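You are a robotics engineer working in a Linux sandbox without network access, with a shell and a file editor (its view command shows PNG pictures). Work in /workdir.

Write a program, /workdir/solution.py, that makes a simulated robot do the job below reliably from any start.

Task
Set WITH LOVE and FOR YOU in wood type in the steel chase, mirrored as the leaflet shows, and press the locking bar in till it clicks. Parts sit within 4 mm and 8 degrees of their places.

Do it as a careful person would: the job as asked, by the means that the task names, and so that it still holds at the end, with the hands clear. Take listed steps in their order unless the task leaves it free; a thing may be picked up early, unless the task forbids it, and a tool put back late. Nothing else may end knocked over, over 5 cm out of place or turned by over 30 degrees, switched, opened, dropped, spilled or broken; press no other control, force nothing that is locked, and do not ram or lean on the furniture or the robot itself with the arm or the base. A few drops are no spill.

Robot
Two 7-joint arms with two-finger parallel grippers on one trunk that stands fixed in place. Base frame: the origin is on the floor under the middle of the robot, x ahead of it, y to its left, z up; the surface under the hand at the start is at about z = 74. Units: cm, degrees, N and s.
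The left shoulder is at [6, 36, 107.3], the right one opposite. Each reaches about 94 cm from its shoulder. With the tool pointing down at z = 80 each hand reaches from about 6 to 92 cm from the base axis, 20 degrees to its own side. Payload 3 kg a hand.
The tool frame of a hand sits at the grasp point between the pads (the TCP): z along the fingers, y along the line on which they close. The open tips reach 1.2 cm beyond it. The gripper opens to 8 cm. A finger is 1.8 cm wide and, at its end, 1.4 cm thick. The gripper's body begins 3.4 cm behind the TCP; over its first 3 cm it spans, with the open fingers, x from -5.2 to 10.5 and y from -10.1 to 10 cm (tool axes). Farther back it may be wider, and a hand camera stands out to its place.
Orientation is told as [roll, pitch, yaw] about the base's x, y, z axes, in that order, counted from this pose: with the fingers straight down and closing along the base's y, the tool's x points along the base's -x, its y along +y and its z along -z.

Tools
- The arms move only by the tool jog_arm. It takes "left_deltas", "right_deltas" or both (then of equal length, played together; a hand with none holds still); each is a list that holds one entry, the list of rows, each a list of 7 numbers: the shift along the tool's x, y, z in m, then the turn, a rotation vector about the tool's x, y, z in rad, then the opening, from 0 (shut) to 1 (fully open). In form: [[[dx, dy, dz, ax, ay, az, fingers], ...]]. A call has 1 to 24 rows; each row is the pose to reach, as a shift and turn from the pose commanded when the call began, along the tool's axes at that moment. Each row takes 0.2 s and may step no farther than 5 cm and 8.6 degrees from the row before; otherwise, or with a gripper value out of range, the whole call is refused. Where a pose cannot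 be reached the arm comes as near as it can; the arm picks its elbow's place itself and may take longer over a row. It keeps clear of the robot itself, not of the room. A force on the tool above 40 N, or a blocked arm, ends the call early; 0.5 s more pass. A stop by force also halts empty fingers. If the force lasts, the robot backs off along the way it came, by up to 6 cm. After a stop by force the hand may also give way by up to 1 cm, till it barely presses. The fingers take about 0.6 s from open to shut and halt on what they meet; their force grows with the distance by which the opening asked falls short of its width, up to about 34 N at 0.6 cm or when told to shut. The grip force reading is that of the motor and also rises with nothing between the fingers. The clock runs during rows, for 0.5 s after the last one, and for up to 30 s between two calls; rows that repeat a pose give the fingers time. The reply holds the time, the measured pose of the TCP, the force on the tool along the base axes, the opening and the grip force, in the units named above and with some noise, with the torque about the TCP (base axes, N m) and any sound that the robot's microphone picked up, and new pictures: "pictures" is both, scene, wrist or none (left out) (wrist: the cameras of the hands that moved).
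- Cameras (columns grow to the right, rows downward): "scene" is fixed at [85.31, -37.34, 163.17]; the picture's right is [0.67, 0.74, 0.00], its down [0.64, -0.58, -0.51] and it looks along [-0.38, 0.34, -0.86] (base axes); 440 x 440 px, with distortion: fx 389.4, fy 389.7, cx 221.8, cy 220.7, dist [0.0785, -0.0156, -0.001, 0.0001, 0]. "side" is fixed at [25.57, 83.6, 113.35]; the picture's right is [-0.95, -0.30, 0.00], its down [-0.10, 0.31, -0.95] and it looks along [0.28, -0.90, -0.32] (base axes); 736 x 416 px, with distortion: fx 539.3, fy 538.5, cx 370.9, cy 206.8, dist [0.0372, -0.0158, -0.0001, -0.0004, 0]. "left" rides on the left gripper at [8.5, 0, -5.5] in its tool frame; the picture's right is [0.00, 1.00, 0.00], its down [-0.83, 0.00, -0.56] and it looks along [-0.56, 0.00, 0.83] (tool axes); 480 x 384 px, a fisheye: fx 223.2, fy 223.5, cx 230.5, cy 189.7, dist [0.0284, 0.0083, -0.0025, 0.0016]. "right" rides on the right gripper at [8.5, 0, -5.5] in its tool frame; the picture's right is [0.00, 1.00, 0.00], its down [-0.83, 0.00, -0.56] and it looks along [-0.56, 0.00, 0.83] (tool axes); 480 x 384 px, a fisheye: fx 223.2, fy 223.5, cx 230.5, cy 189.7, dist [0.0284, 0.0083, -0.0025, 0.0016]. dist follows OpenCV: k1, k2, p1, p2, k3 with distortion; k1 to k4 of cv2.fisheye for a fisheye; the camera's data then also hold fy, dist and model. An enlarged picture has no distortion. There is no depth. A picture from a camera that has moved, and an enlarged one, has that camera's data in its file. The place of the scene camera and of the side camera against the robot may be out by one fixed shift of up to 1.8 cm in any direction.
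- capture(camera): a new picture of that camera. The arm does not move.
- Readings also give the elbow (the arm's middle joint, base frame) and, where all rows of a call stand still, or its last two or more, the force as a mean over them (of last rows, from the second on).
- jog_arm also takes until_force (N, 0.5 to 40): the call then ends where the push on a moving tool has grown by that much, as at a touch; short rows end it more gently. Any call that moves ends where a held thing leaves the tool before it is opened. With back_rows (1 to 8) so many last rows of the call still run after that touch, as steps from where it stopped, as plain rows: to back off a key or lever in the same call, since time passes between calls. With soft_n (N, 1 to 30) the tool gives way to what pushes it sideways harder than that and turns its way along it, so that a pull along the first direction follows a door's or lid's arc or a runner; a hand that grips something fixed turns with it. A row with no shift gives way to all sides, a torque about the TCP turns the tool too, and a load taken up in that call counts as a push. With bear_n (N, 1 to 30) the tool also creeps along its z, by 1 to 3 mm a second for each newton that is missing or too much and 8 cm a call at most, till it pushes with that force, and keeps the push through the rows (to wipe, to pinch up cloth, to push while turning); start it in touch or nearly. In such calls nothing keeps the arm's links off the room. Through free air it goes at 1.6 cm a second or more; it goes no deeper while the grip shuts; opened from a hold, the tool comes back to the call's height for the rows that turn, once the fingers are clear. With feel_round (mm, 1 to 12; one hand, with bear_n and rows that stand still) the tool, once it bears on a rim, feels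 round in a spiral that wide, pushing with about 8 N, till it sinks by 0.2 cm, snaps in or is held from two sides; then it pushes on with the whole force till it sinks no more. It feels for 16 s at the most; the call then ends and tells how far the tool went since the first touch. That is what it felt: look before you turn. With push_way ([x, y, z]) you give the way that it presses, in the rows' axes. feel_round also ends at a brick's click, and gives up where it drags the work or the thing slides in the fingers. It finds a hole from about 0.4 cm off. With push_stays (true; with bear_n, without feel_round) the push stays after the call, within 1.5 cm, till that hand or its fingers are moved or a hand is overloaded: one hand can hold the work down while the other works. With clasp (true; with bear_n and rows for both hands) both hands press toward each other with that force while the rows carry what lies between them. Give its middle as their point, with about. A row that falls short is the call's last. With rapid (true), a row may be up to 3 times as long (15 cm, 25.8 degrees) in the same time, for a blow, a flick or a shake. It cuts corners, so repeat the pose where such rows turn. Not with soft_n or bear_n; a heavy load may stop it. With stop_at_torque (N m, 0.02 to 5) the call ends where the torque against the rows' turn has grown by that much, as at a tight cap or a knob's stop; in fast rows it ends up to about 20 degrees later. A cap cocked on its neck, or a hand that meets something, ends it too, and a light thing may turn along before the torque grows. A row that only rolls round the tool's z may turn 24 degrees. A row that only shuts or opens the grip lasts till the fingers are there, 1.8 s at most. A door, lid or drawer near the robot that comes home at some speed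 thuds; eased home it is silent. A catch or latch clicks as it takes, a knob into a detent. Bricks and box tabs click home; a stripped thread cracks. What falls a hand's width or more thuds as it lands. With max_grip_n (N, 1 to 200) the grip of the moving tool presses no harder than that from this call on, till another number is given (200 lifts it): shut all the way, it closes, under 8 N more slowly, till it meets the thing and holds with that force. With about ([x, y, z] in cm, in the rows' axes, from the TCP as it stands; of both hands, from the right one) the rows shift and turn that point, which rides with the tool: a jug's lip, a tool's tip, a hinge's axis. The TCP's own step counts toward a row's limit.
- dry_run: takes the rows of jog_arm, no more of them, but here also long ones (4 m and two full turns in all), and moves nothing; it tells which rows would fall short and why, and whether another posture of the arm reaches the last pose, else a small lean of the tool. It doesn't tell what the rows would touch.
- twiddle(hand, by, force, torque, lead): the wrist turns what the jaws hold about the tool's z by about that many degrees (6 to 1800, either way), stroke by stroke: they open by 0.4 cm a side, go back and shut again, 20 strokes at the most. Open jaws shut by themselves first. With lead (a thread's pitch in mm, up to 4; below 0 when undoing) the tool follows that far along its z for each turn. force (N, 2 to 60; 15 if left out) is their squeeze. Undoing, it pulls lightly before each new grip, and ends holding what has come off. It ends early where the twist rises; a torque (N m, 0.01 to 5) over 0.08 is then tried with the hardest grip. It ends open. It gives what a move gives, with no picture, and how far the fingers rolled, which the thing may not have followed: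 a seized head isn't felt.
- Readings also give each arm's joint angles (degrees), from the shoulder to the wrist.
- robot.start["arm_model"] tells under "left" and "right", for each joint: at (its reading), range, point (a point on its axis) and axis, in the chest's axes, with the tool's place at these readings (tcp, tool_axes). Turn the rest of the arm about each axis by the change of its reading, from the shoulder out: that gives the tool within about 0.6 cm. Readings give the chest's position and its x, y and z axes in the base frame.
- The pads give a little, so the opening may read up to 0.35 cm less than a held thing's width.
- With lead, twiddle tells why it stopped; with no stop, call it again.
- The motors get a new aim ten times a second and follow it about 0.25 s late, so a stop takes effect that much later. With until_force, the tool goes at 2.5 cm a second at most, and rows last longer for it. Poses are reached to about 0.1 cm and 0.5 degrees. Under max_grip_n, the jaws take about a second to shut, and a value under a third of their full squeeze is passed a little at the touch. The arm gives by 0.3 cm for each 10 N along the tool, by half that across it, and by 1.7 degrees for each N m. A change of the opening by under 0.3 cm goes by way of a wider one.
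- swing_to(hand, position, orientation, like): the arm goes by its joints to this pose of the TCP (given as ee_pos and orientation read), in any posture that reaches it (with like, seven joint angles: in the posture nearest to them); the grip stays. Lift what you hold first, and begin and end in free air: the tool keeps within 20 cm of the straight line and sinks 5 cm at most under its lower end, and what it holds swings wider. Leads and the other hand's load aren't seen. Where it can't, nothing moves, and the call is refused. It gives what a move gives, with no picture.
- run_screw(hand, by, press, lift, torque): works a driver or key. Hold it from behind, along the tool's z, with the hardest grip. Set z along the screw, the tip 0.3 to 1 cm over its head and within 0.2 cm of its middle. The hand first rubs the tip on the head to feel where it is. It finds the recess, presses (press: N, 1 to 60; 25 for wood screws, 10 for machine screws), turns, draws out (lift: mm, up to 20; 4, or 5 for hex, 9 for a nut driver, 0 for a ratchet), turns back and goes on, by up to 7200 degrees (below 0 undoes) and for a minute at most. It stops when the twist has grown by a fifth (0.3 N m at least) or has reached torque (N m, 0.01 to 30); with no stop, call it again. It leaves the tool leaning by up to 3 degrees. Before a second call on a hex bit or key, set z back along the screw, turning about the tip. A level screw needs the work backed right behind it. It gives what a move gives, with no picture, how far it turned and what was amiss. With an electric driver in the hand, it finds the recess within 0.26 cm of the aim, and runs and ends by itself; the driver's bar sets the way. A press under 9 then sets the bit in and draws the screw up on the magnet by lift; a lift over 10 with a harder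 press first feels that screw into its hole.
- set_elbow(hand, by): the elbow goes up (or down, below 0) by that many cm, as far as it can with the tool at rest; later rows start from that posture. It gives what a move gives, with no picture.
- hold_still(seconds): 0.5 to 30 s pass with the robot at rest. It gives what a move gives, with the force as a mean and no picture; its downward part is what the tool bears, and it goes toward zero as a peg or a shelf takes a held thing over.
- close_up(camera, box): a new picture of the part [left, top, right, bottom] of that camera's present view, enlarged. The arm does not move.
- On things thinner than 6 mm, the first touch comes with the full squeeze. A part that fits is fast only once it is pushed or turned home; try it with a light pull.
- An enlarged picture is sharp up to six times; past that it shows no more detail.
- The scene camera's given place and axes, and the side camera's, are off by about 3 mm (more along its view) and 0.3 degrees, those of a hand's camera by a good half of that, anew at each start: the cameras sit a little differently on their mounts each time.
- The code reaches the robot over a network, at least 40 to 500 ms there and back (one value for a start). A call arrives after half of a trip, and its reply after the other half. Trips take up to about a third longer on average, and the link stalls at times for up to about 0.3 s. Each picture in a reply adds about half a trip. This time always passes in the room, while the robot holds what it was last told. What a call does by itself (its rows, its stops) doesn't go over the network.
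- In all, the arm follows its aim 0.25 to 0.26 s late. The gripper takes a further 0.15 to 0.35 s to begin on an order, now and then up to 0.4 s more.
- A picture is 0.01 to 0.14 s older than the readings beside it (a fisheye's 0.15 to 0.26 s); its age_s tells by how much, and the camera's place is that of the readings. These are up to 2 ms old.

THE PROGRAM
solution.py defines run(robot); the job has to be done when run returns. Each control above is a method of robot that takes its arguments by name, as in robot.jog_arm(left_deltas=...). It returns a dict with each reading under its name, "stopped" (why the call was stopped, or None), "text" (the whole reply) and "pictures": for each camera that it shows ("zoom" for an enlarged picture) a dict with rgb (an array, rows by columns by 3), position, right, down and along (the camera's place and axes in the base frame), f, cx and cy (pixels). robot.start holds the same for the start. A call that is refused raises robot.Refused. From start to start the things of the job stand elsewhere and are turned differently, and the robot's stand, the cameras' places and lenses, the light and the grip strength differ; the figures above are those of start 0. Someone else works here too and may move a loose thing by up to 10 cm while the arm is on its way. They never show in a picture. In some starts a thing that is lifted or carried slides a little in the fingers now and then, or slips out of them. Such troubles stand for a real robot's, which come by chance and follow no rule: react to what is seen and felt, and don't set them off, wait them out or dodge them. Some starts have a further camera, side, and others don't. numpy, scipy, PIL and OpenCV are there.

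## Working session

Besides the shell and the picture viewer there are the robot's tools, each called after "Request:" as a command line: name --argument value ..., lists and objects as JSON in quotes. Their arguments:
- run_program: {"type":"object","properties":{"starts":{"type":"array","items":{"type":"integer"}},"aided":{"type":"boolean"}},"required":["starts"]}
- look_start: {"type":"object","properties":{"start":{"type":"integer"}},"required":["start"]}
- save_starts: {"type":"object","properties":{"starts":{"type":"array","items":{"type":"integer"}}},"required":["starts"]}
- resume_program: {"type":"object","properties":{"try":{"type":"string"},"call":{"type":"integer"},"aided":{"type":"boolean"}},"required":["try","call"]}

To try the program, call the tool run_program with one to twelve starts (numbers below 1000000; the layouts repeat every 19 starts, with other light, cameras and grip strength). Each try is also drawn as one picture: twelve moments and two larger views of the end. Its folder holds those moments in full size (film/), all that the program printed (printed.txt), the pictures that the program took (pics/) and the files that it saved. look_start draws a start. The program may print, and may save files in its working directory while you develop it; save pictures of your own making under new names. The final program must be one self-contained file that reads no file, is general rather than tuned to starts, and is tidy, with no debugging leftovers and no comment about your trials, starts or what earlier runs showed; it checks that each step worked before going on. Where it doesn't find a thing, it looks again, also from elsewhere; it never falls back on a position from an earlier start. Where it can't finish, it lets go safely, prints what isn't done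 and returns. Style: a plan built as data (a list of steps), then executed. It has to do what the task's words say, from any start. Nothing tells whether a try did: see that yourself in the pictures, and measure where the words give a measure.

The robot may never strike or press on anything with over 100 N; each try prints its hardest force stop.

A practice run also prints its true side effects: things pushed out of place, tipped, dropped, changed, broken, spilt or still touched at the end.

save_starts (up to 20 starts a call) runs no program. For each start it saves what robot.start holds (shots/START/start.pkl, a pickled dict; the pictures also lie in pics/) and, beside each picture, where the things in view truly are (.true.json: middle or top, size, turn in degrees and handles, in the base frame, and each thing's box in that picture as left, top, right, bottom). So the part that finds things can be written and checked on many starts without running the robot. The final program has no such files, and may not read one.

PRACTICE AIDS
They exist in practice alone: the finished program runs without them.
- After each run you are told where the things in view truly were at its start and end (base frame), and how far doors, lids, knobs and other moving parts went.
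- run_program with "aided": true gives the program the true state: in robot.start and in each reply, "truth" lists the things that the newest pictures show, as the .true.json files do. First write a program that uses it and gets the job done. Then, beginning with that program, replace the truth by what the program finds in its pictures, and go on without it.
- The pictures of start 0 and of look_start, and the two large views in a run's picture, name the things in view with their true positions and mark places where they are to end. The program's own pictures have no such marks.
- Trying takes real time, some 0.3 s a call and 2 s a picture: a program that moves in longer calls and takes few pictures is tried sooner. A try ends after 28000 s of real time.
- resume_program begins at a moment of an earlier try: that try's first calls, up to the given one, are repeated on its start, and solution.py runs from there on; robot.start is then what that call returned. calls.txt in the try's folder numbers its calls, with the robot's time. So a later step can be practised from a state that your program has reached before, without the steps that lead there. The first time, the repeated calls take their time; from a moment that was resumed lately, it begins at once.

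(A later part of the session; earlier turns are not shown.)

```bash
cd /workdir && cat src/g_type.py src/h_hand.py
```

```text
# ---------------------------------------------------------------- the wood type

# A block's frame: origin in the middle of its body, y toward the letter's top, z out of its face.
BLOCK_DEPTH, BODY_HEIGHT, SPACE_HEIGHT, RELIEF = 2.5, 2.12, 2.0, 0.18
SPACE, HEART = 'space', 'heart'
HALF_TURN_ALIKE = ('H', 'I', 'O', 'S', SPACE)


def both_sides(*right_half):
    return [*right_half, *((-x, y) for x, y in reversed(right_half) if x)]


# Each sort's width and the outlines of its face as it prints, in tenths of a mm.
SORTS = {
    SPACE: (139, []),
    HEART: (209, [both_sides((0, 58), (14, 76), (39, 86), (71, 80), (89, 55), (88, 20), (71, -8),
                             (28, -48), (0, -82))]),
    'A': (239, [both_sides((66, 103), (101, -103), (32, -103), (22, -69)),
                both_sides((0, 70), (24, -40))]),
    'E': (189, [[(-75, 103), (71, 103), (71, 67), (-4, 67), (-4, 21), (68, 21), (68, -13),
                 (-4, -13), (-4, -67), (75, -67), (75, -103), (-75, -103)]]),
    'F': (189, [[(-75, 103), (75, 103), (75, 67), (0, 67), (0, 27), (71, 27), (71, -8), (0, -8),
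                 (0, -103), (-75, -103)]]),
    'H': (219, [both_sides((20, 27), (20, 103), (91, 103), (91, -103), (20, -103), (20, -8))]),
    'I': (129, [both_sides((36, 103), (36, -103))]),
    'L': (189, [[(-76, 103), (-4, 103), (-4, -70), (76, -70), (76, -103), (-76, -103)]]),
    'O': (219, [both_sides((31, 103), (78, 88), (92, 58), (92, -58), (78, -88), (31, -103)),
                both_sides((0, 75), (20, 58), (20, -58), (0, -75))]),
    'R': (209, [[(-87, 103), (53, 103), (86, 79), (85, 30), (64, 7), (81, -17), (81, -103),
                 (17, -103), (17, -7), (-16, -7), (-16, -103), (-87, -103)],
                [(-16, 72), (22, 66), (22, 27), (-16, 22)]]),
    'S': (199, [[(-49, 101), (42, 101), (79, 73), (76, 43), (22, 46), (0, 75), (-24, 46), (73, -8),
                 (86, -55), (53, -102), (-44, -102), (-81, -75), (-83, -30), (-23, -33), (-2, -80),
                 (27, -41), (-74, 23), (-87, 67)]]),
    'T': (199, [both_sides((82, 103), (82, 67), (36, 67), (36, -103))]),
    'U': (219, [both_sides((0, -74), (20, -57), (20, 103), (92, 103), (92, -55), (77, -90),
                           (31, -102))]),
    'V': (219, [both_sides((0, -45), (28, 103), (92, 103), (50, -103))]),
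    'W': (319, [both_sides((30, 103), (54, -33), (77, 103), (141, 103), (104, -103), (21, -103),
                           (0, 3))]),
    'Y': (209, [both_sides((0, 28), (22, 103), (87, 103), (34, -29), (32, -103))]),
}
QUARTER_TURNS = Rotation.create_group('O').as_matrix().round()


@functools.cache
def body_half(sort):
    return np.array([SORTS[sort][0] / 100, BLOCK_DEPTH,
                     SPACE_HEIGHT if sort == SPACE else BODY_HEIGHT]) / 2


@functools.cache
def face_outlines(sort):
    """The mirrored outlines at the foot of the relief, each with the wood to its right."""
    loops = []
    for k, outline in enumerate(SORTS[sort][1]):
        loop = np.array([(-x / 100, y / 100, body_half(sort)[2]) for x, y in outline])
        anticlockwise = np.cross(loop, np.roll(loop, -1, axis=0))[:, 2].sum() > 0
        loops.append(loop if anticlockwise == (k == 0) else loop[::-1])
    return loops


@functools.cache
def block_edges(sort):
    """Where the wood ends: at the body's outline and against the relief."""
    rows = list(box_edges(body_half(sort)))
    for loop in face_outlines(sort):
        for start, end in zip(loop, np.roll(loop, -1, axis=0)):
            inward = np.cross(UP, unit(end - start))
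            rows += edge(start, end, inward, (UP, -inward), 0.35, 0.15)
            rows += edge(start + UP * RELIEF, end + UP * RELIEF, inward, (UP, inward), 0.35, 0.15)
    return np.array(rows, float)


@dataclass(eq=False)
class Block:
    sort: str
    pose: Pose
    rivals: tuple = ()  # other guesses at it that the pictures don't rule out
    is_studied: bool = False
    stagings: int = 0   # how often it has been put down in the open
    material, most_misfit = 'wood', 0.2

    @property
    def half(self):
        return body_half(self.sort)

    @property
    def upright(self):
        return self.pose.R[2, 2] > 0.8

    def boxes(self):
        relief = UP * RELIEF / 2 * (self.sort != SPACE)
        return [(self.pose @ Pose(relief), self.half + relief)]

    def labels(self, view):
        """A picture of it: 1 where wood shows, 2 where the relief does."""
        image = np.zeros(view.size[::-1], np.uint8)
        behind = self.pose.into(view.pose.p)[2] < self.half[2]
        if not behind:
            view.paint_solid(image, self.pose.out(box_corners(self.half)), 1)
        for rise in np.linspace(0, RELIEF, 3):
            view.paint(image, [self.pose.out(loop + UP * rise)
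                               for loop in face_outlines(self.sort)], 2)
        if behind:
            view.paint_solid(image, self.pose.out(box_corners(self.half)), 1)
        return image

    def gain(self, views):
        """The area, in square cm, in which these cutouts bear it out, less where they don't."""
        total = 0.0
        for view in views:
            labels = self.labels(view) * view.usable
            total += (2 * view.map('wood')[labels == 1] - 1).sum()
            total += (view.map('red' if self.sort == HEART else 'ink')[labels == 2] - 0.5).sum()
        face_down = self.sort != SPACE and self.pose.R[2, 2] < -0.8  # it looks like a space
        return total / CUT_SCALE ** 2 - 0.5 * face_down

    def misfit(self, views):
        """The share of wrong pixels in it and in a band round it."""
        wrong = area = 0
        for view in views:
            labels = self.labels(view)
            counted = (cv2.dilate(labels, np.ones((9, 9))) > 0) & view.usable
            wrong += np.sum(((view.map('wood') > 0.5) != (labels == 1)) & counted)
            area += np.sum((labels > 0) & view.usable)
        return wrong / area if area > 2 * CUT_SCALE ** 2 else 1.0

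    def is_misread(self, views):
        """Whether these cutouts clearly show another sort, or this one another way up."""
        return any(not same_way_up(guess, self) and guess.gain(views) > self.gain(views) + 0.3
                   for guess in read_box(views, self.pose, self.half))

    def fitted(self, views, reaches, prior=None):
        pose, _ = fit_box(views, 'wood', self.pose, self.half, reaches, prior,
                          edges=block_edges(self.sort))
        return replace(self, pose=pose)


def same_way_up(a, b):
    """Whether two guesses at one block come to the same, given the sort's symmetry."""
    cosines = np.sum(a.pose.R * b.pose.R, axis=0)
    if a.sort == SPACE:
        cosines = np.abs(cosines)
    elif a.sort in HALF_TURN_ALIKE:
        cosines[:2] = np.abs(cosines[:2])
    return a.sort == b.sort and cosines.min() > 0.8


def cutouts(views, point, others):
    """The sharpest part round a point from each standpoint, with the other things masked."""
    best, around = {}, point + box_corners(np.ones(3))
    for view in views:
        shown, standpoint = view.shows(around).sum(), tuple(view.given.p.round())
        sharpness = min(view.sharpness(point), CUT_SCALE)
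        if shown >= 5 and sharpness > 16 and shown * sharpness > best.get(standpoint, (0,))[0]:
            best[standpoint] = shown * sharpness, view
    parts = [Cutout(view, point, 3.3) for _, view in list(best.values())[-5:]]
    for part in parts:
        part.usable &= part.cover(others) == 0
    return parts


def box_gain(views, pose, half):
    """The area of wood that a box covers in these cutouts, less that of the ground."""
    gain = 0.0
    for view in views:
        wood = view.map('wood')
        ground = 1 - np.maximum(wood, view.map('face'))
        gain += (wood - ground)[(view.cover([Slab(pose, half)], 0) > 0) & view.usable].sum()
    return gain


def guess_box(views, seed, tilted):
    """The box of about a block's size that best fits the wood round a seed on the floor."""
    shapes = [(yaw, np.full(3, 1.1)) for yaw in range(0, 90, 30)]
    shapes += [(yaw, np.array([1.5, 1.1, 1.1])) for yaw in range(15, 180, 45)]
    tilts = [(22, way) for way in range(0, 360, 90)] if tilted else [(0, 0)]
    boxes = []
    for (yaw, half), (tilt, way) in itertools.product(shapes, tilts):
        pose = Pose(seed + UP * (1.4 if tilt else 1.1),
                    turn('z', yaw + way) @ turn('x', tilt) @ turn('z', -way))
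        box = fit_box(views, 'wood', pose, half, (0.9, 0.7),
                      None if tilt else resting(seed[2], 0.07), 0.3)
        boxes.append(fit_box(views, 'wood', *box, (0.5, 0.3, 0.2), None, 0.2))
    return max(boxes, key=lambda box: box_gain(views, *box))


def read_box(views, pose, half):
    """Guesses at which sort a box is and which way up, with the best for each side as its face."""
    guesses = [Block(sort, Pose(pose.p, pose.R @ axes)) for sort in SORTS for axes in QUARTER_TURNS
               if np.abs(np.abs(axes) @ body_half(sort) - half).max() < 0.25
               and (sort != SPACE or (pose.R @ axes)[2, 2] > -0.5)]
    best = []
    for guess in sorted(guesses, key=lambda guess: -guess.gain(views)):
        new_side = all(guess.pose.R[:, 2] @ other.pose.R[:, 2] < 0.8 for other in best)
        if new_side or len(best) < 6 and not any(same_way_up(guess, other) for other in best):
            best.append(guess)
    return [guess.fitted(views, (0.25, 0.15, 0.1)) for guess in best]


def identify(views, seed):
    """The block that stands at a seed on the floor, or None if none fits these cutouts."""
    if len(views) < 2:
        return None
    ranked = []
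    for tilted in (False, True):
        ranked += [(guess.gain(views), guess)
                   for guess in read_box(views, *guess_box(views, seed, tilted))]
        ranked.sort(key=lambda pair: -pair[0])
        if ranked and ranked[0][1].misfit(views) < 0.09:
            break
    if not ranked or ranked[0][1].misfit(views) > 0.2:
        return None
    top, best = ranked[0]
    return replace(best, rivals=tuple(guess for gain, guess in ranked
                                      if gain > top - 0.25 and not same_way_up(guess, best)))


def block_votes(views, grid, shown, known):
    """How much each point of a grid looks like the inside of a block that isn't known yet."""
    solid, fresh = [], []
    for view in views:
        taken, wood = view.cover(known), view.map('wood')
        filled = cv2.morphologyEx(np.maximum(wood, taken), cv2.MORPH_CLOSE, np.ones((3, 3)))
        solid.append(view.sample(np.maximum(filled, view.map('face')), grid))
        fresh.append(view.sample(wood * (1 - taken), grid))
    count = shown.sum(0)
    votes = np.where(shown, solid, 1).min(0) * (shown * fresh).sum(0) / np.maximum(count, 1)
    return cv2.GaussianBlur(votes * (count >= 2), (0, 0), 2)


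# ---------------------------------------------------------------- a hand

class OutOfReach(Trouble):
    """An arm fell short of a pose."""


@functools.cache
def hand_points(opening):
    """Points on the outside of the fingers and, with some margin, of the rest of the hand."""
    points = []
    for side, up in itertools.product((1, -1), (0, 0.5, 1.0, 1.6, 2.4, 3.4, 4.6)):
        half, thickness = FINGER_WIDTH / 2 + 0.04 * up, FINGER_THICKNESS + 0.1 + 0.25 * up
        points += [(half * a, side * (opening / 2 + thickness * b), TIP - up)
                   for a, b in itertools.product(np.linspace(-1, 1, 5), np.linspace(0, 1, 4))
                   if up == 0 or abs(a) == 1 or b in (0, 1)]
    palm = [(3.6, -9.5), (3.6, -7.5), (3.6, -5.5), (3.2, -4.3), (2.5, -3.1), (0.8, -3.1),
            (-0.8, -3.1), (-2.5, -3.1), (-3.5, -4.3), (-4.5, -5.3), (-5.4, -6.3), (-5.7, -7.8),
            (-5.8, -9.5)]
    points += [(x, y, z) for x, z in palm for y in np.linspace(-10.6, 10.6, 15)]
    points += itertools.product((5.5, 7.2, 8.9, 10.3), (-2.6, -0.9, 0.9, 2.6), (-4.4, -7.5))
    points += [(6 * np.cos(a), 6 * np.sin(a), z) for z in (-11.5, -13.5, -16, -20, -25, -30)
               for a in np.linspace(0, 2 * np.pi, 20, endpoint=False)]
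    return np.array(points, float)


class Hand:
    def __init__(self, robot, name):
        self.robot, self.name = robot, name
        self.side = 1 if name == 'left' else -1
        self.shoulder = np.add(robot.start['chest position'],
                               robot.start['arm_model'][name]['point'][0])
        self.park = Pose(self.shoulder + (31, 16 * self.side, -4), tool_axes(0))
        self.heard = None                              # the last sound of a catch
        self.read(robot.start)
        self.usual_joints = self.joints
        self.aim = self.pose                           # the pose last commanded
        self.opening = min(self.width, FULL_OPENING)   # the opening last commanded
        self.load = None                               # what it holds, posed in the tool's frame
        self.origin = None                             # where the load lay
        self.awkward = []                              # poses that it has lately fallen short of
        self.is_fresh = False                          # parked, with the arm in its usual posture
        self.lens = robot.start['pictures'][name]
        self.eye = Eye(self.pose.inverse() @ camera_pose(self.lens))

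    def read(self, reply):
        axes = Rotation.from_euler('xyz', reply[f'{self.name}_orientation'], degrees=True)
        self.pose = Pose(np.array(reply[f'{self.name}_ee_pos'], float), axes.as_matrix() @ DOWNWARD)
        self.width = reply[f'{self.name}_gripper_width']
        self.force = np.array(reply[f'{self.name}_wrist_force'])
        self.joints = reply[f'{self.name}_joint angles']
        self.heard = (re.findall('click|snap|pop', reply.get('heard', '')) or [self.heard])[-1]

    def held(self):
        """The load, posed in the room."""
        return replace(self.load, pose=self.pose @ self.load.pose)

    def easy_yaw(self, point):
        """The yaw at which the wrist's last joint is in the middle of its range."""
        return heading(point - self.shoulder) - 45 * self.side

    def twist(self, pose):
        return wrap(heading(pose.R[:, 1]) - 90 - self.easy_yaw(pose.p))

    def may_reach(self, pose):
        """Whether a pose is roughly within the range of the arm and of the wrist's last joint."""
        stretch = np.linalg.norm(pose.backed(WRIST).p - self.shoulder)
        known_bad = any(np.linalg.norm(pose.p - bad.p) < HOVER + 1
                        and angle_between(pose.R, bad.R) < 20 for bad in self.awkward)
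        return abs(self.twist(pose)) < 155 and REACH[0] < stretch < REACH[1] and not known_bad

    def path(self, start, goals, step=4.5, turn_step=8.2):
        """Poses from a start through goals: round the shoulder, turning as the wrist allows."""
        poses = []
        for ends in itertools.pairwise([start, *goals]):
            yaws = [self.easy_yaw(end.p) + self.twist(end) for end in ends]
            way = np.linspace(*(np.r_[end.p, yaw, np.degrees(to_rotvec(tool_axes(yaw).T @ end.R))]
                                for end, yaw in zip(ends, yaws)))
            outward = way[:, :2] - self.shoulder[:2]
            radii = np.linalg.norm(outward, axis=1, keepdims=True)
            way[:, :2] += outward * np.maximum(min(36, *radii[[0, -1], 0]) / radii - 1, 0)
            steps = np.diff(way, axis=0).reshape(-1, 7) / np.repeat([step, turn_step], [3, 4])
            rows = np.r_[0, np.maximum(*(np.linalg.norm(part, axis=1)
                                         for part in (steps[:, :3], steps[:, 3:]))).cumsum()]
            marks = np.linspace(0, rows[-1], int(rows[-1]) + 2)[1:]
            poses += [Pose(at[:3], tool_axes(at[3]) @ from_rotvec(np.radians(at[4:])))
                      for at in np.transpose([np.interp(marks, rows, part) for part in way.T])]
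        return poses

    def deltas(self, poses):
        steps = (self.aim.inverse() @ pose for pose in poses)
        return {f'{self.name}_deltas': [[
            [*(step.p / 100).tolist(), *to_rotvec(step.R).tolist(), self.opening / FULL_OPENING]
            for step in steps]]}

    def try_out(self, goals):
        """What the robot says to going from where the hand is through these poses."""
        poses = self.path(self.aim, goals, step=15, turn_step=45)
        return self.robot.dry_run(**self.deltas(poses[:24]))['text']

    def can_follow(self, goals):
        return 'fall short' not in self.try_out(goals)

    def jog(self, poses, **options):
        """Runs rows through these poses. Tells whether they were stopped."""
        for first in range(0, len(poses), 20):
            reply = self.robot.jog_arm(**self.deltas(poses[first:first + 20]), **options)
            self.read(reply)
            self.is_fresh = False
            self.aim = poses[first:first + 20][-1]
            short = 'out of reach' in reply['text']
            if reply['stopped'] or short or 'bear_n' in options:
                self.aim = self.pose.shifted(-self.pose.R @ (GIVE * (self.force @ self.pose.R)))
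            if reply['stopped'] and self.load:
                self.jog_still(1)
            if self.load and self.width < 0.6:
                lost, self.load = self.load, None
                raise Trouble(f'the {lost.sort} slipped out of the fingers')
            if short:
                self.awkward.append(poses[-1])
                raise OutOfReach(f'the {self.name} arm does not reach where it was sent')
            if reply['stopped']:
                return True
        return False

    def jog_still(self, rows):
        self.read(self.robot.jog_arm(**self.deltas([self.aim] * rows)))

    def move(self, *goals, step=4.5):
        """Goes through free air, with a short halt at each goal."""
        poses = []
        for start, goal in itertools.pairwise([self.aim, *goals]):
            poses += self.path(start, [goal], step) + [goal]
        began = self.aim
        if self.jog(poses) or np.linalg.norm(self.force) > 15:
            back = began.p - self.pose.p
            back /= max(1, np.linalg.norm(back) / 2)
            self.jog(self.path(self.aim, [self.pose.shifted(back)]))
            raise Trouble(f'the {self.name} hand met something on its way')
        off = np.linalg.norm(self.pose.p - self.aim.p)
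        if np.linalg.norm(self.force) < 3:  # the readings tell where the commands really point
            error, share = self.aim.inverse() @ self.pose, 0.4 if off < 0.2 else 0.9
            self.aim = self.aim @ Pose(error.p * share, from_rotvec(to_rotvec(error.R) * share))
        return off

    def settle(self, goal, tolerance=0.07):
        for _ in range(3):
            if self.move(goal, step=2.0) < tolerance and angle_between(self.pose.R, goal.R) < 0.3:
                break

    def feel(self, *goals, force=3.0, step=0.25):
        """Goes slowly and stops at a touch. Tells whether it touched."""
        return self.jog(self.path(self.aim, goals, step, 2.0), until_force=force)

    def is_contorted(self, degrees=75):
        """Whether the elbow or the wrist has rolled so far from its usual posture."""
        return not self.is_fresh and max(abs(self.joints[2]), abs(self.joints[4])) > degrees

    def swing_to_park(self):
        """Asks up to three times, since the robot does not always find the way at once."""
        for _ in range(3):
            with contextlib.suppress(self.robot.Refused):
                self.read(self.robot.swing_to(hand=self.name, position=self.park.p.tolist(),
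                                              orientation=[0, 0, 0], like=self.usual_joints))
                self.aim, self.is_fresh = self.pose, True
                return

    def set_opening(self, opening):
        self.opening = float(np.clip(opening, 0, FULL_OPENING))
        self.jog_still(1)

    def expected_view(self, pose):
        """The geometry of the picture that the camera would take with the tool at a pose."""
        return View(self.lens, self.eye, self.width, pose @ self.eye.mount)

    def capture(self):
        reply = self.robot.capture(camera=self.name)
        return View(reply['pictures'][self.name], self.eye, self.width)

    def zoom_box(self, points):
        """The square of the picture that holds these points, as far as it shows them."""
        view = self.expected_view(self.pose)
        pixels = view.project(points).clip(0, view.size)
        side = np.clip(np.ptp(pixels, axis=0).max(), 80, view.size)
        low = np.clip((pixels.min(0) + pixels.max(0) - side) / 2, 0, view.size - side)
        return np.r_[low, low + side].astype(int)

    def zoom(self, points):
        reply = self.robot.close_up(camera=self.name, box=self.zoom_box(points).tolist())
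        return View(reply['pictures']['zoom'], self.eye, self.width)
```

```bash
cd /workdir && cat src/i_bench.py src/j_ways.py
```

```text
# ---------------------------------------------------------------- what is known of the bench

@dataclass
class Bench:
    chase: Pose
    leaflet: Slab
    mat: Slab = None
    table: Slab = None
    things: list = field(default_factory=list)  # the blocks and bars that have been made out
    lumps: list = field(default_factory=list)   # wood that hasn't

    def fixtures(self):
        table = Slab(self.chase @ Pose(-UP * (TABLE_BELOW + 5)), np.array([90, 90, 5.0]))
        return [table, *chase_walls(self.chase), *filter(None, [self.mat])]

    def others(self, thing):
        return [other for other in self.things if other is not thing]

    def in_chase(self):
        """The things that lie in or on the chase."""
        return [thing for thing in self.things if np.all(
            np.abs(self.chase.into(thing.pose.p))[:2] < CHASE_INSIDE + CHASE_WALL + 0.4)]

    def move_chase(self, chase):
        """Takes note that the chase has moved, with what is in it."""
        for thing in self.in_chase():
            thing.pose = chase @ self.chase.inverse() @ thing.pose
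        self.chase = chase

    def floor(self, points):
        """The height of the chase's bed, the mat or the table, whichever is under each point."""
        in_chase = np.all(np.abs(self.chase.into(points))[..., :2] < CHASE_INSIDE, axis=-1)
        on_mat = np.all(np.abs(self.mat.pose.into(points))[..., :2] < self.mat.half[:2], axis=-1)
        below = np.select([in_chase, on_mat], [CHASE_DEPTH, MAT_BELOW], TABLE_BELOW)
        return self.chase.p[2] - below

    def room(self, points, but=None, most=2.0):
        """How near points come to anything but one thing, counted up to most."""
        least = min(most, box_distance(points, self.leaflet.pose, self.leaflet.half).min())
        low = points[points[:, 2] < self.chase.p[2] + 3 + most]
        if len(low):
            middle, radius = (low.min(0) + low.max(0)) / 2, np.linalg.norm(np.ptp(low, axis=0)) / 2
            for thing in self.fixtures() + self.others(but) + self.lumps:
                for pose, half in thing.boxes():
                    if np.linalg.norm(pose.p - middle) < radius + np.linalg.norm(half) + least:
                        least = min(least, box_distance(low, pose, half).min())
        return least

    def grid(self, centre=None, half=(25, 58)):
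        """Points a little over the floor, round a centre or all over the work area."""
        centre = self.chase.out((-2, 0, 0)) if centre is None else centre
        grid = level_grid(centre[:2], half, 0, 0.25)
        grid[..., 2] = (self.floor(grid) if self.mat else self.chase.p[2] - MAT_BELOW) + 0.6
        return grid

    def is_seated(self, thing):
        """Whether a thing is a block that stands on the bed of the chase."""
        at = self.chase.into(thing.pose.p)
        return (thing.sort in SORTS and np.all(np.abs(at[:2]) < CHASE_INSIDE)
                and thing.pose.R[2, 2] > 0.98 and at[2] - thing.half[2] < -0.1)

    def prior(self, thing):
        """Where a thing lies flat its height is that of the floor; else it is about as it was."""
        pose, slopes = thing.pose, np.abs(thing.pose.R[2])
        height = thing.half[slopes.argmax()]
        floor = self.floor(pose.out(box_corners(0.7 * thing.half))).max()
        if self.is_seated(thing):
            flat = Pose(np.r_[pose.p[:2], self.chase.p[2] - CHASE_DEPTH + height],
                        least_turn(pose.R[:, 2], UP) @ pose.R)
            return near(flat, (0.3, 0.15, 0.005), (0.1, 0.1, 2), self.chase.R)
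        if slopes @ thing.half < height + 0.2 and abs(pose.p[2] - height - floor) < 0.25:
            return resting(floor, 0.005)
        if thing.sort in BARS:
            return near(pose, (0.5, 0.5, 0.1), (2, 1, 4), turn('z', heading(pose.R[:, 0])))
        return near(pose, (0.3, 0.3, 0.08), (1, 2, 4))

    def isolate(self, views, thing):
        """What close views show of a block, without what hides it or adjoins it.

        Of a block in the chase only the top counts, since its sides are in deep shade."""
        if thing.sort in BARS:
            return views
        part, others = Cutout(views[0], thing.pose.p, 3.0), self.others(thing)
        if self.is_seated(thing):
            top = Slab(thing.pose.raised(thing.half[2]), thing.half * (1, 1.15, 0))
            part.usable &= part.cover([top], 0) > 0
            return [part]
        toward = unit((part.pose.p - thing.pose.p) * (1, 1, 0))
        probes = thing.pose.p + np.outer((0.2, -0.2), toward)
        nearer = [other for other in others + chase_walls(self.chase)[:4]
                  if np.subtract(*box_distance(probes, *other.boxes()[0])) < 0.1]
        own = cv2.erode(part.cover([thing], 0), np.ones((7, 7)))
        part.usable &= (part.cover(nearer) == 0) & (part.cover(others) <= own)
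        return [part]

    def measure(self, thing, views):
        """Brings a thing's pose up to date from close views. Tells whether they show it."""
        was, tries = thing.pose, [(thing.most_misfit, thing.pose)]
        shifts, reaches = (0,), (0.7, 0.5, 0.3, 0.15, 0.1)
        if self.is_seated(thing):
            shifts, reaches = (0, 0.5, -0.5, 1, -1, 1.5), (0.4, 0.3, 0.15, 0.1)
        for shift in shifts if views else ():
            thing.pose = was.shifted(self.chase.R[:, 0] * shift)
            thing.pose = thing.fitted(self.isolate(views, thing), reaches, self.prior(thing)).pose
            tries.append((thing.misfit(self.isolate(views, thing)) + 0.02 * abs(shift), thing.pose))
        misfit, thing.pose = min(tries, key=lambda pair: pair[0])
        return misfit < thing.most_misfit

    def shown(self, view, points):
        """Whether these points are over the table and a view shows them, clear of the leaflet."""
        sheet, half = self.leaflet.pose, self.leaflet.half
        lens, ends = sheet.into(view.pose.p), sheet.into(points)
        share = (lens[2] - half[2]) / np.maximum(lens[2] - ends[..., 2:], 1e-6)
        crossing = np.abs(lens + share * (ends - lens))[..., :2]
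        hidden = (share[..., 0] < 1) & np.all(crossing < half[:2] + 1, axis=-1)
        if self.table:  # with a margin at its sides, where other furniture may adjoin
            inward = points + self.chase.R[:, 0] * 1.5
            hidden |= box_distance(inward, self.table.pose, self.table.half) > -1
        return view.shows(points) & ~hidden

    def forget_missing(self, view):
        """Forgets the things that a picture shows to be gone from where they were."""
        for thing in set(self.things) - set(self.in_chase()):
            corners = thing.pose.out(box_corners(thing.half))
            if self.shown(view, corners).all() and view.sharpness(thing.pose.p) > 6.5:
                own = (view.cover([thing], 0) > 0) & (view.cover(self.others(thing), 0) == 0)
                if own.sum() > 60 and view.map(thing.material)[own].mean() < 0.2:
                    self.things.remove(thing)

    def strange_wood(self, view):
        """Patches of wood in a picture that belong to nothing known, as points in the room."""
        grid = self.grid()
        wood = view.map('wood') * (1 - view.cover(self.things))
        mask = morph((view.sample(wood, grid) > 0.5) & self.shown(view, grid), cv2.MORPH_CLOSE, 5)
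        return [part for part in patches(morph(mask, cv2.MORPH_OPEN, 3), grid) if len(part) > 20]

    def lowest_pose(self, bar, roll):
        """How a bar comes to rest where it is: flat, or draped over the edge of the mat."""
        flat = Pose(bar.pose.p * (1, 1, 0), turn('z', heading(bar.pose.R[:, 0])))
        under = level_grid((0, 0), bar.half[:2] - 0.4, 1, 0.1).reshape(-1, 3)
        *slopes, height = linprog(UP, -under, -self.floor(flat.out(under)), bounds=(None, None)).x
        normal = flat.R @ unit(UP - (*slopes, 0))
        return Pose(flat.p + UP * (height + bar.half[1 if roll else 2]),
                    least_turn(UP, normal) @ flat.R @ turn('x', roll))

    def laid(self, bar, roll, views):
        """A bar fitted to these views with this roll: on the floor, or propped on something."""
        for reaches in ((1.0, 0.7), (0.5, 0.3), (0.3, 0.2)):
            pose = self.lowest_pose(bar, roll)
            axes = pose.R @ turn('x', -roll)
            bar = Bar(bar.sort, pose).fitted(views, reaches,
                                             near(pose, (2, 2, 0.01), (0.2, 0.1, 10), axes))
        propped = bar.fitted(views, (1.0, 0.7, 0.5, 0.3, 0.2),
                             near(bar.pose, (2, 2, 1), (0.2, 5, 10), axes))
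        is_higher = propped.pose.p[2] > bar.pose.p[2] + 0.3
        return propped if is_higher and propped.misfit(views) < bar.misfit(views) else bar

    def add_bars(self, views):
        for sort in BARS.keys() - {thing.sort for thing in self.things}:
            bar = spot_bar(sort, views, self.grid())
            if not bar:
                continue
            bar = self.laid(bar, 0, views)
            roll = bar.roll_shown(views) if sort == LOCKING_BAR else 0
            self.things.append(self.laid(bar, roll, views) if roll else bar)

    def add_blocks(self, wide, sharp, grid):
        """Adds the new blocks that stand on a grid. What can't be made out is kept as a lump."""
        shown = np.array([self.shown(view, grid) for view in wide])
        untried, failed = np.ones(grid.shape[:2]), []
        while True:
            votes = block_votes(wide, grid, shown, self.things) * untried
            if votes.max() < 0.2:
                break
            seed = grid[np.unravel_index(votes.argmax(), votes.shape)] - UP * 0.6
            untried *= np.linalg.norm((grid - seed)[..., :2], axis=-1) > 1.3
            if not self.add_block(sharp, seed):
                failed.append(seed)
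        for seed in failed:
            if self.room(seed[None] + UP) > 0.5 and not self.add_block(sharp, seed):
                self.lumps.append(Slab(Pose(seed + UP * 1.4), np.array([1.5, 1.5, 1.4])))

    def add_block(self, views, seed):
        parts = cutouts(views, seed + UP, self.things)
        block = identify(parts, seed)
        if not block or np.any(np.abs(block.pose.p - seed - UP * 1.3) > (2.5, 2.5, 1.6)):
            return False
        if any(box_distance(block.pose.p, *thing.boxes()[0]) < 0.2 for thing in self.things):
            return False
        self.things.append(block.fitted(parts, (0.15, 0.1), self.prior(block)))
        return True


# ---------------------------------------------------------------- ways to take hold and put down

@dataclass
class Carry:
    hand: Hand
    thing: object
    hold: Pose       # the tool in the thing's frame, as it lies
    load: Pose       # the thing in the tool's frame, once the fingers have shut
    target: Pose     # where the thing goes
    opening: float = FULL_OPENING
    aside: object = 0.0  # how far beside the target it is first brought

    @property
    def take(self):
        return self.thing.pose @ self.hold

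    @property
    def leave(self):
        return self.target @ self.load.inverse()

    def stops(self):
        """The poses that the hand has to reach, in their order."""
        hover, over = away(self.take, HOVER), self.leave.raised(HOVER - 1.5)
        return [hover, self.take, hover, over.shifted(self.aside), over, self.leave]


def look_alikes(thing):
    """The turns of a thing's own frame after which it looks the same."""
    flips = [np.eye(3), turn('z', 180), turn('x', 180), turn('y', 180)]
    return flips[:4 if thing.sort == SPACE else 2 if thing.sort in (*BARS, 'I', 'O') else 1]


def axes_closing_along(direction, lean=0.0):
    """The tool as upright as this closing direction allows, then leaned."""
    down = unit(direction * direction[2] - UP)
    return np.stack([np.cross(direction, down), direction, down], axis=1) @ turn('y', lean)


def away(tool, by):
    """A tool pose lifted in the plane of its pads."""
    return tool.shifted(-axes_closing_along(tool.R[:, 1])[:, 2] * by)


def width_along(thing, closing):
    """How wide a thing is for fingers that close along a direction of its own frame."""
    return KNOB_WIDTH if thing.sort == LOCKING_BAR else 2 * np.abs(closing) @ thing.half


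def fit_fingers(bench, carry, slack=0.0):
    """Finds an opening with which the hand gets to its hold. Tells whether there is one."""
    take, thing = carry.take, carry.thing
    if abs(take.R[2, 1]) > 0.55 or not carry.hand.may_reach(take):
        return False
    width = width_along(thing, carry.hold.R[:, 1])
    if box_distance(take.out(hand_points(round(width + 0.4, 1))), thing.pose, thing.half).min() < 0:
        return False
    for margin, wanted in ((1.6, 0.15), (1.0, 0.15), (0.6, 0.1), (0.45, 0.05)):
        points = hand_points(round(width + margin, 1))
        if all(bench.room(away(take, by).out(points), thing) > wanted - slack + 0.05 * by
               for by in (0, 1, 2.5, HOVER)):
            carry.opening = width + margin
            return True
    return False


def setting_carries(bench, hands, thing, step):
    """The carries that take a thing straight to its place in the chase, the best first."""
    targets = step.places(bench.chase, thing)
    for hand, (along, high, yaw), target in itertools.product(hands, step.holds(), targets):
        leave = bench.chase @ Pose(np.array([step.x, step.y, high - CHASE_DEPTH]) + along,
                                   tool_axes(yaw))
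        carry = Carry(hand, thing, target.inverse() @ leave, leave.inverse() @ target, target,
                      aside=bench.chase.R[:, 0] * step.aside)
        if carry.take.R[2, 2] < -0.8 and hand.may_reach(leave) and fit_fingers(bench, carry):
            yield carry


def ways_to_draw(bench, hands, bar, step):
    """Sideways shifts of a bar, over a free and level floor, after which it can be taken."""
    rest = replace(bench, things=bench.others(bar))
    for far, side in itertools.product((2, 3.5), (1, -1)):
        strip = level_grid((0, side * (bar.half[1] + far / 2)), (bar.half[0], far / 2), 0, 0.5)
        swept, way = bar.pose.out(strip.reshape(-1, 3)), bar.pose.R[:, 1] * side * far
        on_table = box_distance(swept, bench.table.pose, bench.table.half).max() < -1
        drawn = replace(bar, pose=bar.pose.shifted(way))
        if on_table and np.ptp(bench.floor(swept)) == 0 and rest.room(swept) > 0.3:
            if any(setting_carries(rest, hands, drawn, step)):
                yield way


def free_spots(bench, thing):
    """Points of the mat with room round them, the best first."""
    spots = bench.mat.pose.out(level_grid((0, 0), bench.mat.half[:2] - 3, bench.mat.half[2], 1.5))
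    spots = spots.reshape(-1, 3)
    room = np.min([box_distance(spots + UP * 0.5, *box)
                   for other in chase_walls(bench.chase) + bench.others(thing) + bench.lumps
                   for box in other.boxes()], axis=0)
    room = np.minimum(room, box_distance(spots, bench.leaflet.pose, bench.leaflet.half) - 9)
    score = np.minimum(room, 5.5) - 0.05 * np.linalg.norm(spots - thing.pose.p, axis=1)
    return spots[[k for k in np.argsort(-score)[:60:4] if room[k] > 2.5]]


def free_holds(thing, flip):
    """Holds on a thing as cost, closing direction, and the leans to take it and to leave it."""
    axes = thing.pose.R
    directions = [(0.0, axes[:, k] * sign) for k in range(3) for sign in (1, -1)]
    if flip:
        leans = [(-35, 50), (-30, 50), (-25, 50), (-20, 50), (-35, 40), (-15, 55)]
        options = [(abs(abs(a - b) - 82) / 10, a, b)
                   for pair in leans for a, b in (pair, pair[::-1])]
    else:
        options = [(abs(lean) / 15, lean, lean) for lean in (0, -15, 15, -30, 30, 45)]
        for yaw in range(0, 360, 10):
            direction = turn('z', yaw)[:, 0]
            askew = np.degrees(np.arccos(min(1, direction @ nearest_axis(axes, direction))))
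            directions.append((1 + askew / 6, direction))
    if thing.sort == LOCKING_BAR:
        directions = directions[:2]
    holds = [(cost + more, direction, *leans) for cost, direction in directions
             for more, *leans in options if abs(direction[2]) < 0.55]
    return sorted(holds, key=lambda hold: hold[0])


def staging_carries(bench, hands, thing, flip):
    """The carries that take a thing to a free spot; with flip they turn its face upward."""
    grip = UP * KNOB_MIDDLE * (thing.sort == LOCKING_BAR)
    repeats = 0 if flip else thing.stagings  # each of them tries another spot and heading
    spots = np.roll(free_spots(bench, thing), -repeats, axis=0)
    for (_, closing, first, last), hand in itertools.product(free_holds(thing, flip), hands):
        squared = least_turn(nearest_axis(thing.pose.R, closing), closing) @ thing.pose.R
        take_axes = axes_closing_along(closing, first)
        in_hand = take_axes.T @ squared
        tipped = tool_axes(0, last) @ in_hand
        righting = least_turn(nearest_axis(tipped, UP), UP)
        rise = (righting @ tipped)[2, 2]
        if flip and (abs(rise) if thing.sort == SPACE else rise) < squared[2, 2] + 0.5:
            continue
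        if not flip:
            tipped = righting @ tipped
        for back in (0.5, 0.8, 1.1, 1.35, np.abs(in_hand[2]) @ thing.half + TIP - 0.55)[:5 - flip]:
            take = Pose(thing.pose.out(grip), take_axes).backed(back)
            load = Pose(UP * back - in_hand @ grip, in_hand)
            carry = Carry(hand, thing, thing.pose.inverse() @ take, load, None)
            if fit_fingers(bench, carry) and fit_landing(bench, carry, tipped, spots, 70 * repeats):
                yield carry
                break


def fit_landing(bench, carry, axes, spots, ahead=0):
    """Finds a spot and a yaw at which to put a thing down. Tells whether there are any."""
    hand, height = carry.hand, np.abs(axes[2]) @ carry.thing.half
    points = hand_points(round(carry.opening + 0.6, 1))
    spine = np.linspace(-1, 1, 15)[:, None] * (carry.thing.half[0], 0, 0)
    yaws = sorted(range(0, 360, 20), key=lambda yaw: abs(wrap(heading(axes[:, 1]) + yaw - ahead)))
    for spot, yaw in itertools.product(spots, yaws):
        carry.target = Pose(spot + UP * height, turn('z', yaw) @ axes)
        leave = carry.leave
        if leave.out(points)[:, 2].min() < spot[2] + 0.2:
            return False
        easy = abs(hand.twist(leave)) < 120 and hand.may_reach(leave.shifted((-4, 0, 4)))
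        if easy and all(bench.room(part, carry.thing) > wanted for part, wanted in (
                (leave.out(points), 0.19), (leave.out(points[points[:, 2] < -1]), 0.5),
                (carry.target.out(spine) * (1, 1, 0) + UP * (spot[2] + 2), 1.95))):
            return True
    return False
```

```bash
cd /workdir && cat src/k_work.py
```

```text
# ---------------------------------------------------------------- getting about and looking

class Looker:
    """Moves the hands safely and keeps the knowledge of the bench up to date."""

    def __init__(self, robot):
        self.left, self.right = self.hands = Hand(robot, 'left'), Hand(robot, 'right')
        self.bench = None

    def hands_for(self, point):
        """Both hands, the one that has the point at the easier distance first."""
        return sorted(self.hands, key=lambda hand: abs(np.linalg.norm(point - hand.shoulder) - 55))

    def room(self, hand, pose):
        points = hand_points(round(max(hand.width, hand.opening), 1))
        if hand.load:
            points = np.vstack([points, hand.load.pose.out(box_corners(hand.load.half))])
        return self.bench.room(pose.out(points))

    def routes(self, hand, goal):
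        """Ways to a pose: straight, higher up and further in, and by the chase's corners."""
        start = hand.aim
        yield [goal]
        for back, height in itertools.product((0, 5, 10, 20), (8, 14)):
            level = self.bench.chase.p[2] + height
            rise, fall = (end.raised(max(0, level - end.p[2])) for end in (start, goal))
            inward = self.bench.chase.R @ (-back, 0, 0)
            yield [rise.shifted(inward), fall.shifted(inward), goal]
            yield [rise, rise.shifted(inward), fall.shifted(inward), fall, goal]
        straight, corners = [start, *hand.path(start, [goal])], []
        for point in self.bench.chase.out(box_corners(np.r_[CHASE_INSIDE + 4, 0])[::2]):
            point[2] = max(start.p[2], goal.p[2])
            nearest = min(straight, key=lambda pose: np.linalg.norm(pose.p - point))
            corners.append(Pose(point, nearest.R))
        corners = list(filter(hand.may_reach, corners))
        detours = [[*way, goal] for count in (1, 2)
                   for way in itertools.permutations(corners, count)]
        yield from sorted(detours, key=lambda way: len(hand.path(start, way, 2.0)))

    def passes_over_type(self, hand, route):
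        """Whether the load would be carried over the blocks in the chase."""
        blocks = [thing.pose.p for thing in self.bench.in_chase() if thing.sort in SORTS]
        if not (hand.load and blocks):
            return False
        track = np.array([pose.out(hand.load.pose.p) for pose in hand.path(hand.aim, route, 2.0)])
        gaps = np.linalg.norm((track[:, None] - blocks)[..., :2], axis=-1).min(axis=1)
        return gaps.min() < min(gaps[0], gaps[-1], 3.5) - 0.8

    def travel(self, hand, goal):
        """Takes a hand to a pose, clear of everything."""
        wanted = min(1.5, self.room(hand, hand.aim), self.room(hand, goal)) - 0.1
        free, spare = itertools.tee(
            route for route in self.routes(hand, goal)
            if all(self.room(hand, pose) > wanted for pose in hand.path(hand.aim, route, 2.5)))
        good = (route for route in free if not self.passes_over_type(hand, route)
                and (len(route) == 1 or hand.can_follow(route)))
        route = next(itertools.chain(good, spare), None)
        if not route:
            raise Trouble(f'the {hand.name} hand has no free way')
        hand.move(*route)

    def park(self, hand):
        """Takes a hand out of the way, and its arm back to the usual posture."""
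        try:
            if np.linalg.norm(hand.aim.p - hand.park.p) > 2:
                self.travel(hand, hand.park)
            if hand.is_contorted(32):
                hand.swing_to_park()
        except OutOfReach:
            for shift in ((-3, 0, 6), (0, 0, 6), (-3, 0, 0)) * 3:
                if self.bench.room(hand.aim.out(hand_points(FULL_OPENING)), most=12) < 12:
                    with contextlib.suppress(OutOfReach):
                        hand.move(hand.aim.shifted(shift))
            hand.swing_to_park()

    def make_ready(self, hand):
        """Gives a hand the bench to itself."""
        for each in self.hands:
            if each is not hand or each.is_contorted() and not each.load:
                self.park(each)

    def reaches(self, hand, goals):
        """Whether a hand can go through these poses, if need be by way of its park."""
        self.make_ready(hand)
        verdict = hand.try_out(goals)
        if 'another posture' in verdict and not hand.is_fresh:
            self.park(hand)
            hand.swing_to_park()
            verdict = hand.try_out(goals)
        return 'fall short' not in verdict

    def stand_at(self, hand, poses):
        """Takes a hand to the first of these poses that is free. Tells whether one was."""
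        free = (pose for pose in poses if hand.may_reach(pose) and self.room(hand, pose) > 1.5)
        for pose in itertools.islice(free, 6):
            if self.reaches(hand, [pose]):
                self.travel(hand, pose)
                return True
        return False

    def stand_by_chase(self, hand, offset, yaw, lean=0):
        """Stands at an offset from the chase, mirrored for the right hand, or further back."""
        x, y, z = offset
        return self.stand_at(hand, (self.bench.chase @ Pose(
            np.array([x - back, y * hand.side, z]), tool_axes(-hand.side * yaw, lean))
            for back in (0, 3, 6, 10)))

    def find_fixtures(self):
        """Finds the chase and the leaflet from well in front of them."""
        hand, views, chase = self.right, [], None
        self.left.move(self.left.park)
        for y, height in ((20, -6), (48, -6), (34, 2), (6, -2)):
            hand.move(Pose(hand.shoulder + (32, y, height), tool_axes(0, -33)))
            views.append(hand.capture())
            chase = chase or spot_chase(views[-1], TABLE_HEIGHT + TABLE_BELOW)
            if chase and len(views) > 1:
                hand.eye.tint = mat_colour(views[0], chase)
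                leaflet = find_leaflet(views, chase)
                if leaflet:
                    self.bench = Bench(chase, leaflet)
                    return
        raise Trouble('the chase and the leaflet were not found')

    def chase_views(self, hand):
        """Views of the chase from all round."""
        bench, views = self.bench, []
        corners = box_corners(np.r_[CHASE_INSIDE + CHASE_WALL + 1, 0])
        hand.opening = FULL_OPENING
        for station in CHASE_STATIONS:
            if self.stand_by_chase(hand, *station):
                if not views:
                    view = hand.capture()
                    if not bench.mat or not shows_chase(view, bench.chase, bench.things):
                        bench.move_chase(spot_chase(view, bench.chase.p[2]) or bench.chase)
                    if not bench.mat:
                        hand.eye.tint = mat_colour(view, bench.chase)
                views.append(hand.zoom(bench.chase.out(corners)))
        if not views:
            raise Trouble('the chase is out of sight')
        return views

    def measure_chase(self):
        """Measures the chase with both hands; the first time also how their cameras really sit."""
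        bench, was, first_time = self.bench, self.bench.chase, not self.bench.mat
        views = self.chase_views(self.right) + self.chase_views(self.left)
        bench.move_chase(align_chase(views, bench.chase, bench.things))
        if first_time:
            bed = self.touch_bed(self.left)
            bench.move_chase(bench.chase.raised(bed + CHASE_DEPTH - bench.chase.p[2]))
        seen, error = fit_chase(views, bench.chase, bench.things,
                                (0.5, 0.4, 0.3, 0.2, 0.12, 0.1, 0.1), calibrate=first_time)
        has_moved = np.linalg.norm(seen.p - was.p) > 0.1 or angle_between(seen.R, was.R) > 0.3
        bench.move_chase(seen if error < CHASE_ERROR and (first_time or has_moved) else was)
        if error >= CHASE_ERROR and first_time:
            raise Trouble('the chase could not be measured')

    def touch_bed(self, hand):
        """The height of the chase's bed, as felt by the shut fingers."""
        over = self.bench.chase @ Pose(UP * (TIP + 3), tool_axes(-90 * hand.side))
        hand.opening = 0
        self.travel(hand, over)
        if not hand.feel(over.raised(-6), step=0.12):
            raise Trouble('the bed of the chase was not felt')
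        hand.jog([hand.aim] * 4, bear_n=2)
        height = hand.pose.p[2] - TIP
        hand.move(over)
        return height

    def zoom_on_strangers(self, hand, view):
        """Enlarged pictures of the unknown wood on the hand's side of the table."""
        def span(points):
            return np.ptp(view.project(points), axis=0).max()

        groups = []
        for part in self.bench.strange_wood(view):
            if self.bench.chase.into(part)[:, 1].mean() * hand.side < -3:
                continue
            around = part.mean(axis=0) + box_corners(np.r_[np.ptp(part, axis=0)[:2] / 2 + 0.7, 1.3])
            group = min(groups, key=lambda group: span(np.vstack([*group, around])), default=None)
            if group and span(np.vstack([*group, around])) < 110:
                group.append(around)
            else:
                groups.append([around])
        return [hand.zoom(np.vstack(group)) for group in groups]

    def survey(self):
        """Looks over the whole table, and closely at whatever is new on it."""
        bench, wide, sharp = self.bench, [], []
        for hand in sorted(self.hands, key=lambda hand: -np.linalg.norm(hand.aim.p - hand.park.p)):
            hand.opening = FULL_OPENING
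            for offset, yaw in SURVEY_STATIONS:
                if self.stand_by_chase(hand, offset, yaw):
                    wide.append(hand.capture())
                    bench.forget_missing(wide[-1])
                    sharp += self.zoom_on_strangers(hand, wide[-1])
        if not bench.mat:
            bench.mat, bench.table = find_mat_and_table(wide, bench.chase)
        bench.lumps, known = [], list(bench.things)
        bench.add_bars(wide)
        bench.add_blocks(wide, sharp, bench.grid())
        doubtful = [thing for thing in bench.things if thing not in known and thing.sort not in BARS
                    and (thing.rivals or thing.pose.R[2, 2] < 0.99 or thing in bench.in_chase())]
        for thing in sorted(doubtful + bench.lumps, key=lambda thing: thing.pose.p[1]):
            if thing in bench.things + bench.lumps:
                self.study(thing)

    def study(self, thing):
        """Looks at a block from four sides and makes it out anew. Gives what it found there."""
        bench, point = self.bench, thing.pose.p
        hand, views = self.hands_for(point)[0], []
        hand.opening = FULL_OPENING
        for side in sorted((-128, -43, 43, 128), reverse=hand.twist(hand.aim) > 0):
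            poses = (Pose(point, tool_axes(hand.easy_yaw(point) + side + aside)) @ Pose(offset)
                     for offset, aside in itertools.product(STUDY_OFFSETS, (0, 20, -20)))
            if self.stand_at(hand, poses):
                views.append(hand.zoom(point + box_corners(np.array([3.8, 3.8, 1.5]))))
        if len(views) < 2:
            return []
        bench.things = bench.others(thing)
        known = len(bench.things)
        bench.lumps = [lump for lump in bench.lumps if np.linalg.norm(lump.pose.p - point) > 2]
        bench.add_blocks(views, views, bench.grid(point, (2.5, 2.5)))
        for block in bench.things[known:]:
            block.is_studied = True
        return bench.things[known:]

    def close_views(self, hand, thing):
        """Enlarged pictures of a thing from where the hand is."""
        if thing.sort not in BARS:
            return [hand.zoom(thing.pose.out(box_corners(thing.half + 1.2)))]
        parts = thing.pose.out(np.outer((-1, 0, 1), (thing.half[0] - 2, 0, 0)))
        return [hand.zoom(part + box_corners(np.array([2.8, 2.8, 1.0])))
                for part in parts[hand.expected_view(hand.pose).shows(parts)]]

    def confirm(self, hand, thing):
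        """Measures a thing again from close by. Tells whether it is what it was taken for."""
        views = self.close_views(hand, thing)
        if not self.bench.measure(thing, views):
            self.bench.things.remove(thing)
            raise Trouble(f'the {thing.sort} is not where it was')
        if thing.sort in BARS or thing.is_studied or self.bench.is_seated(thing):
            return True
        return not thing.is_misread(self.bench.isolate(views, thing))

    def inspect_form(self):
        """Measures every block in the chase again, and forgets those that aren't to be seen."""
        bench = self.bench
        due = [thing for thing in bench.in_chase() if thing.sort in SORTS] or bench.in_chase()
        hand = self.hands_for(bench.chase.p)[0]
        hand.opening = FULL_OPENING
        for (x, aside, yaw), y in itertools.product(PROOF_STATIONS, (-6, 0, 6)):
            close = [thing for thing in due if abs(bench.chase.into(thing.pose.p)[1] - y) < 3.5]
            if close and self.stand_by_chase(hand, (x, y * hand.side + aside, 9), yaw):
                due = [thing for thing in due if thing not in close
                       or not bench.measure(thing, self.close_views(hand, thing))]
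        bench.things = [thing for thing in bench.things if thing not in due]

    def look_in_hand(self, hand):
        """Measures how the load sits between the pads."""
        held = hand.held()
        views = self.bench.isolate(self.close_views(hand, held), held)
        play, reaches = 0.25, (0.4, 0.2, 0.1, 0.1)
        leeway = (0.3, 0.02, 0.05), (0.1, 1, 0.3 if held.sort == SPACING_BAR else 0.1)
        if held.sort == LOCKING_BAR:  # its round knob may turn, and slide a good way, in the hold
            play, reaches, leeway = 0.7, (0.8, 0.6, *reaches), ((0.3, 0.05, 0.3), (0.2, 1, 5))
        found = views and held.fitted(views, reaches, near(held.pose, *leeway, hand.pose.R))
        if (not found or found.misfit(views) > held.most_misfit
                or np.linalg.norm(found.pose.p - held.pose.p) > play):
            raise Trouble(f'the {held.sort} has slid in the fingers')
        hand.load.pose = hand.pose.inverse() @ found.pose
```

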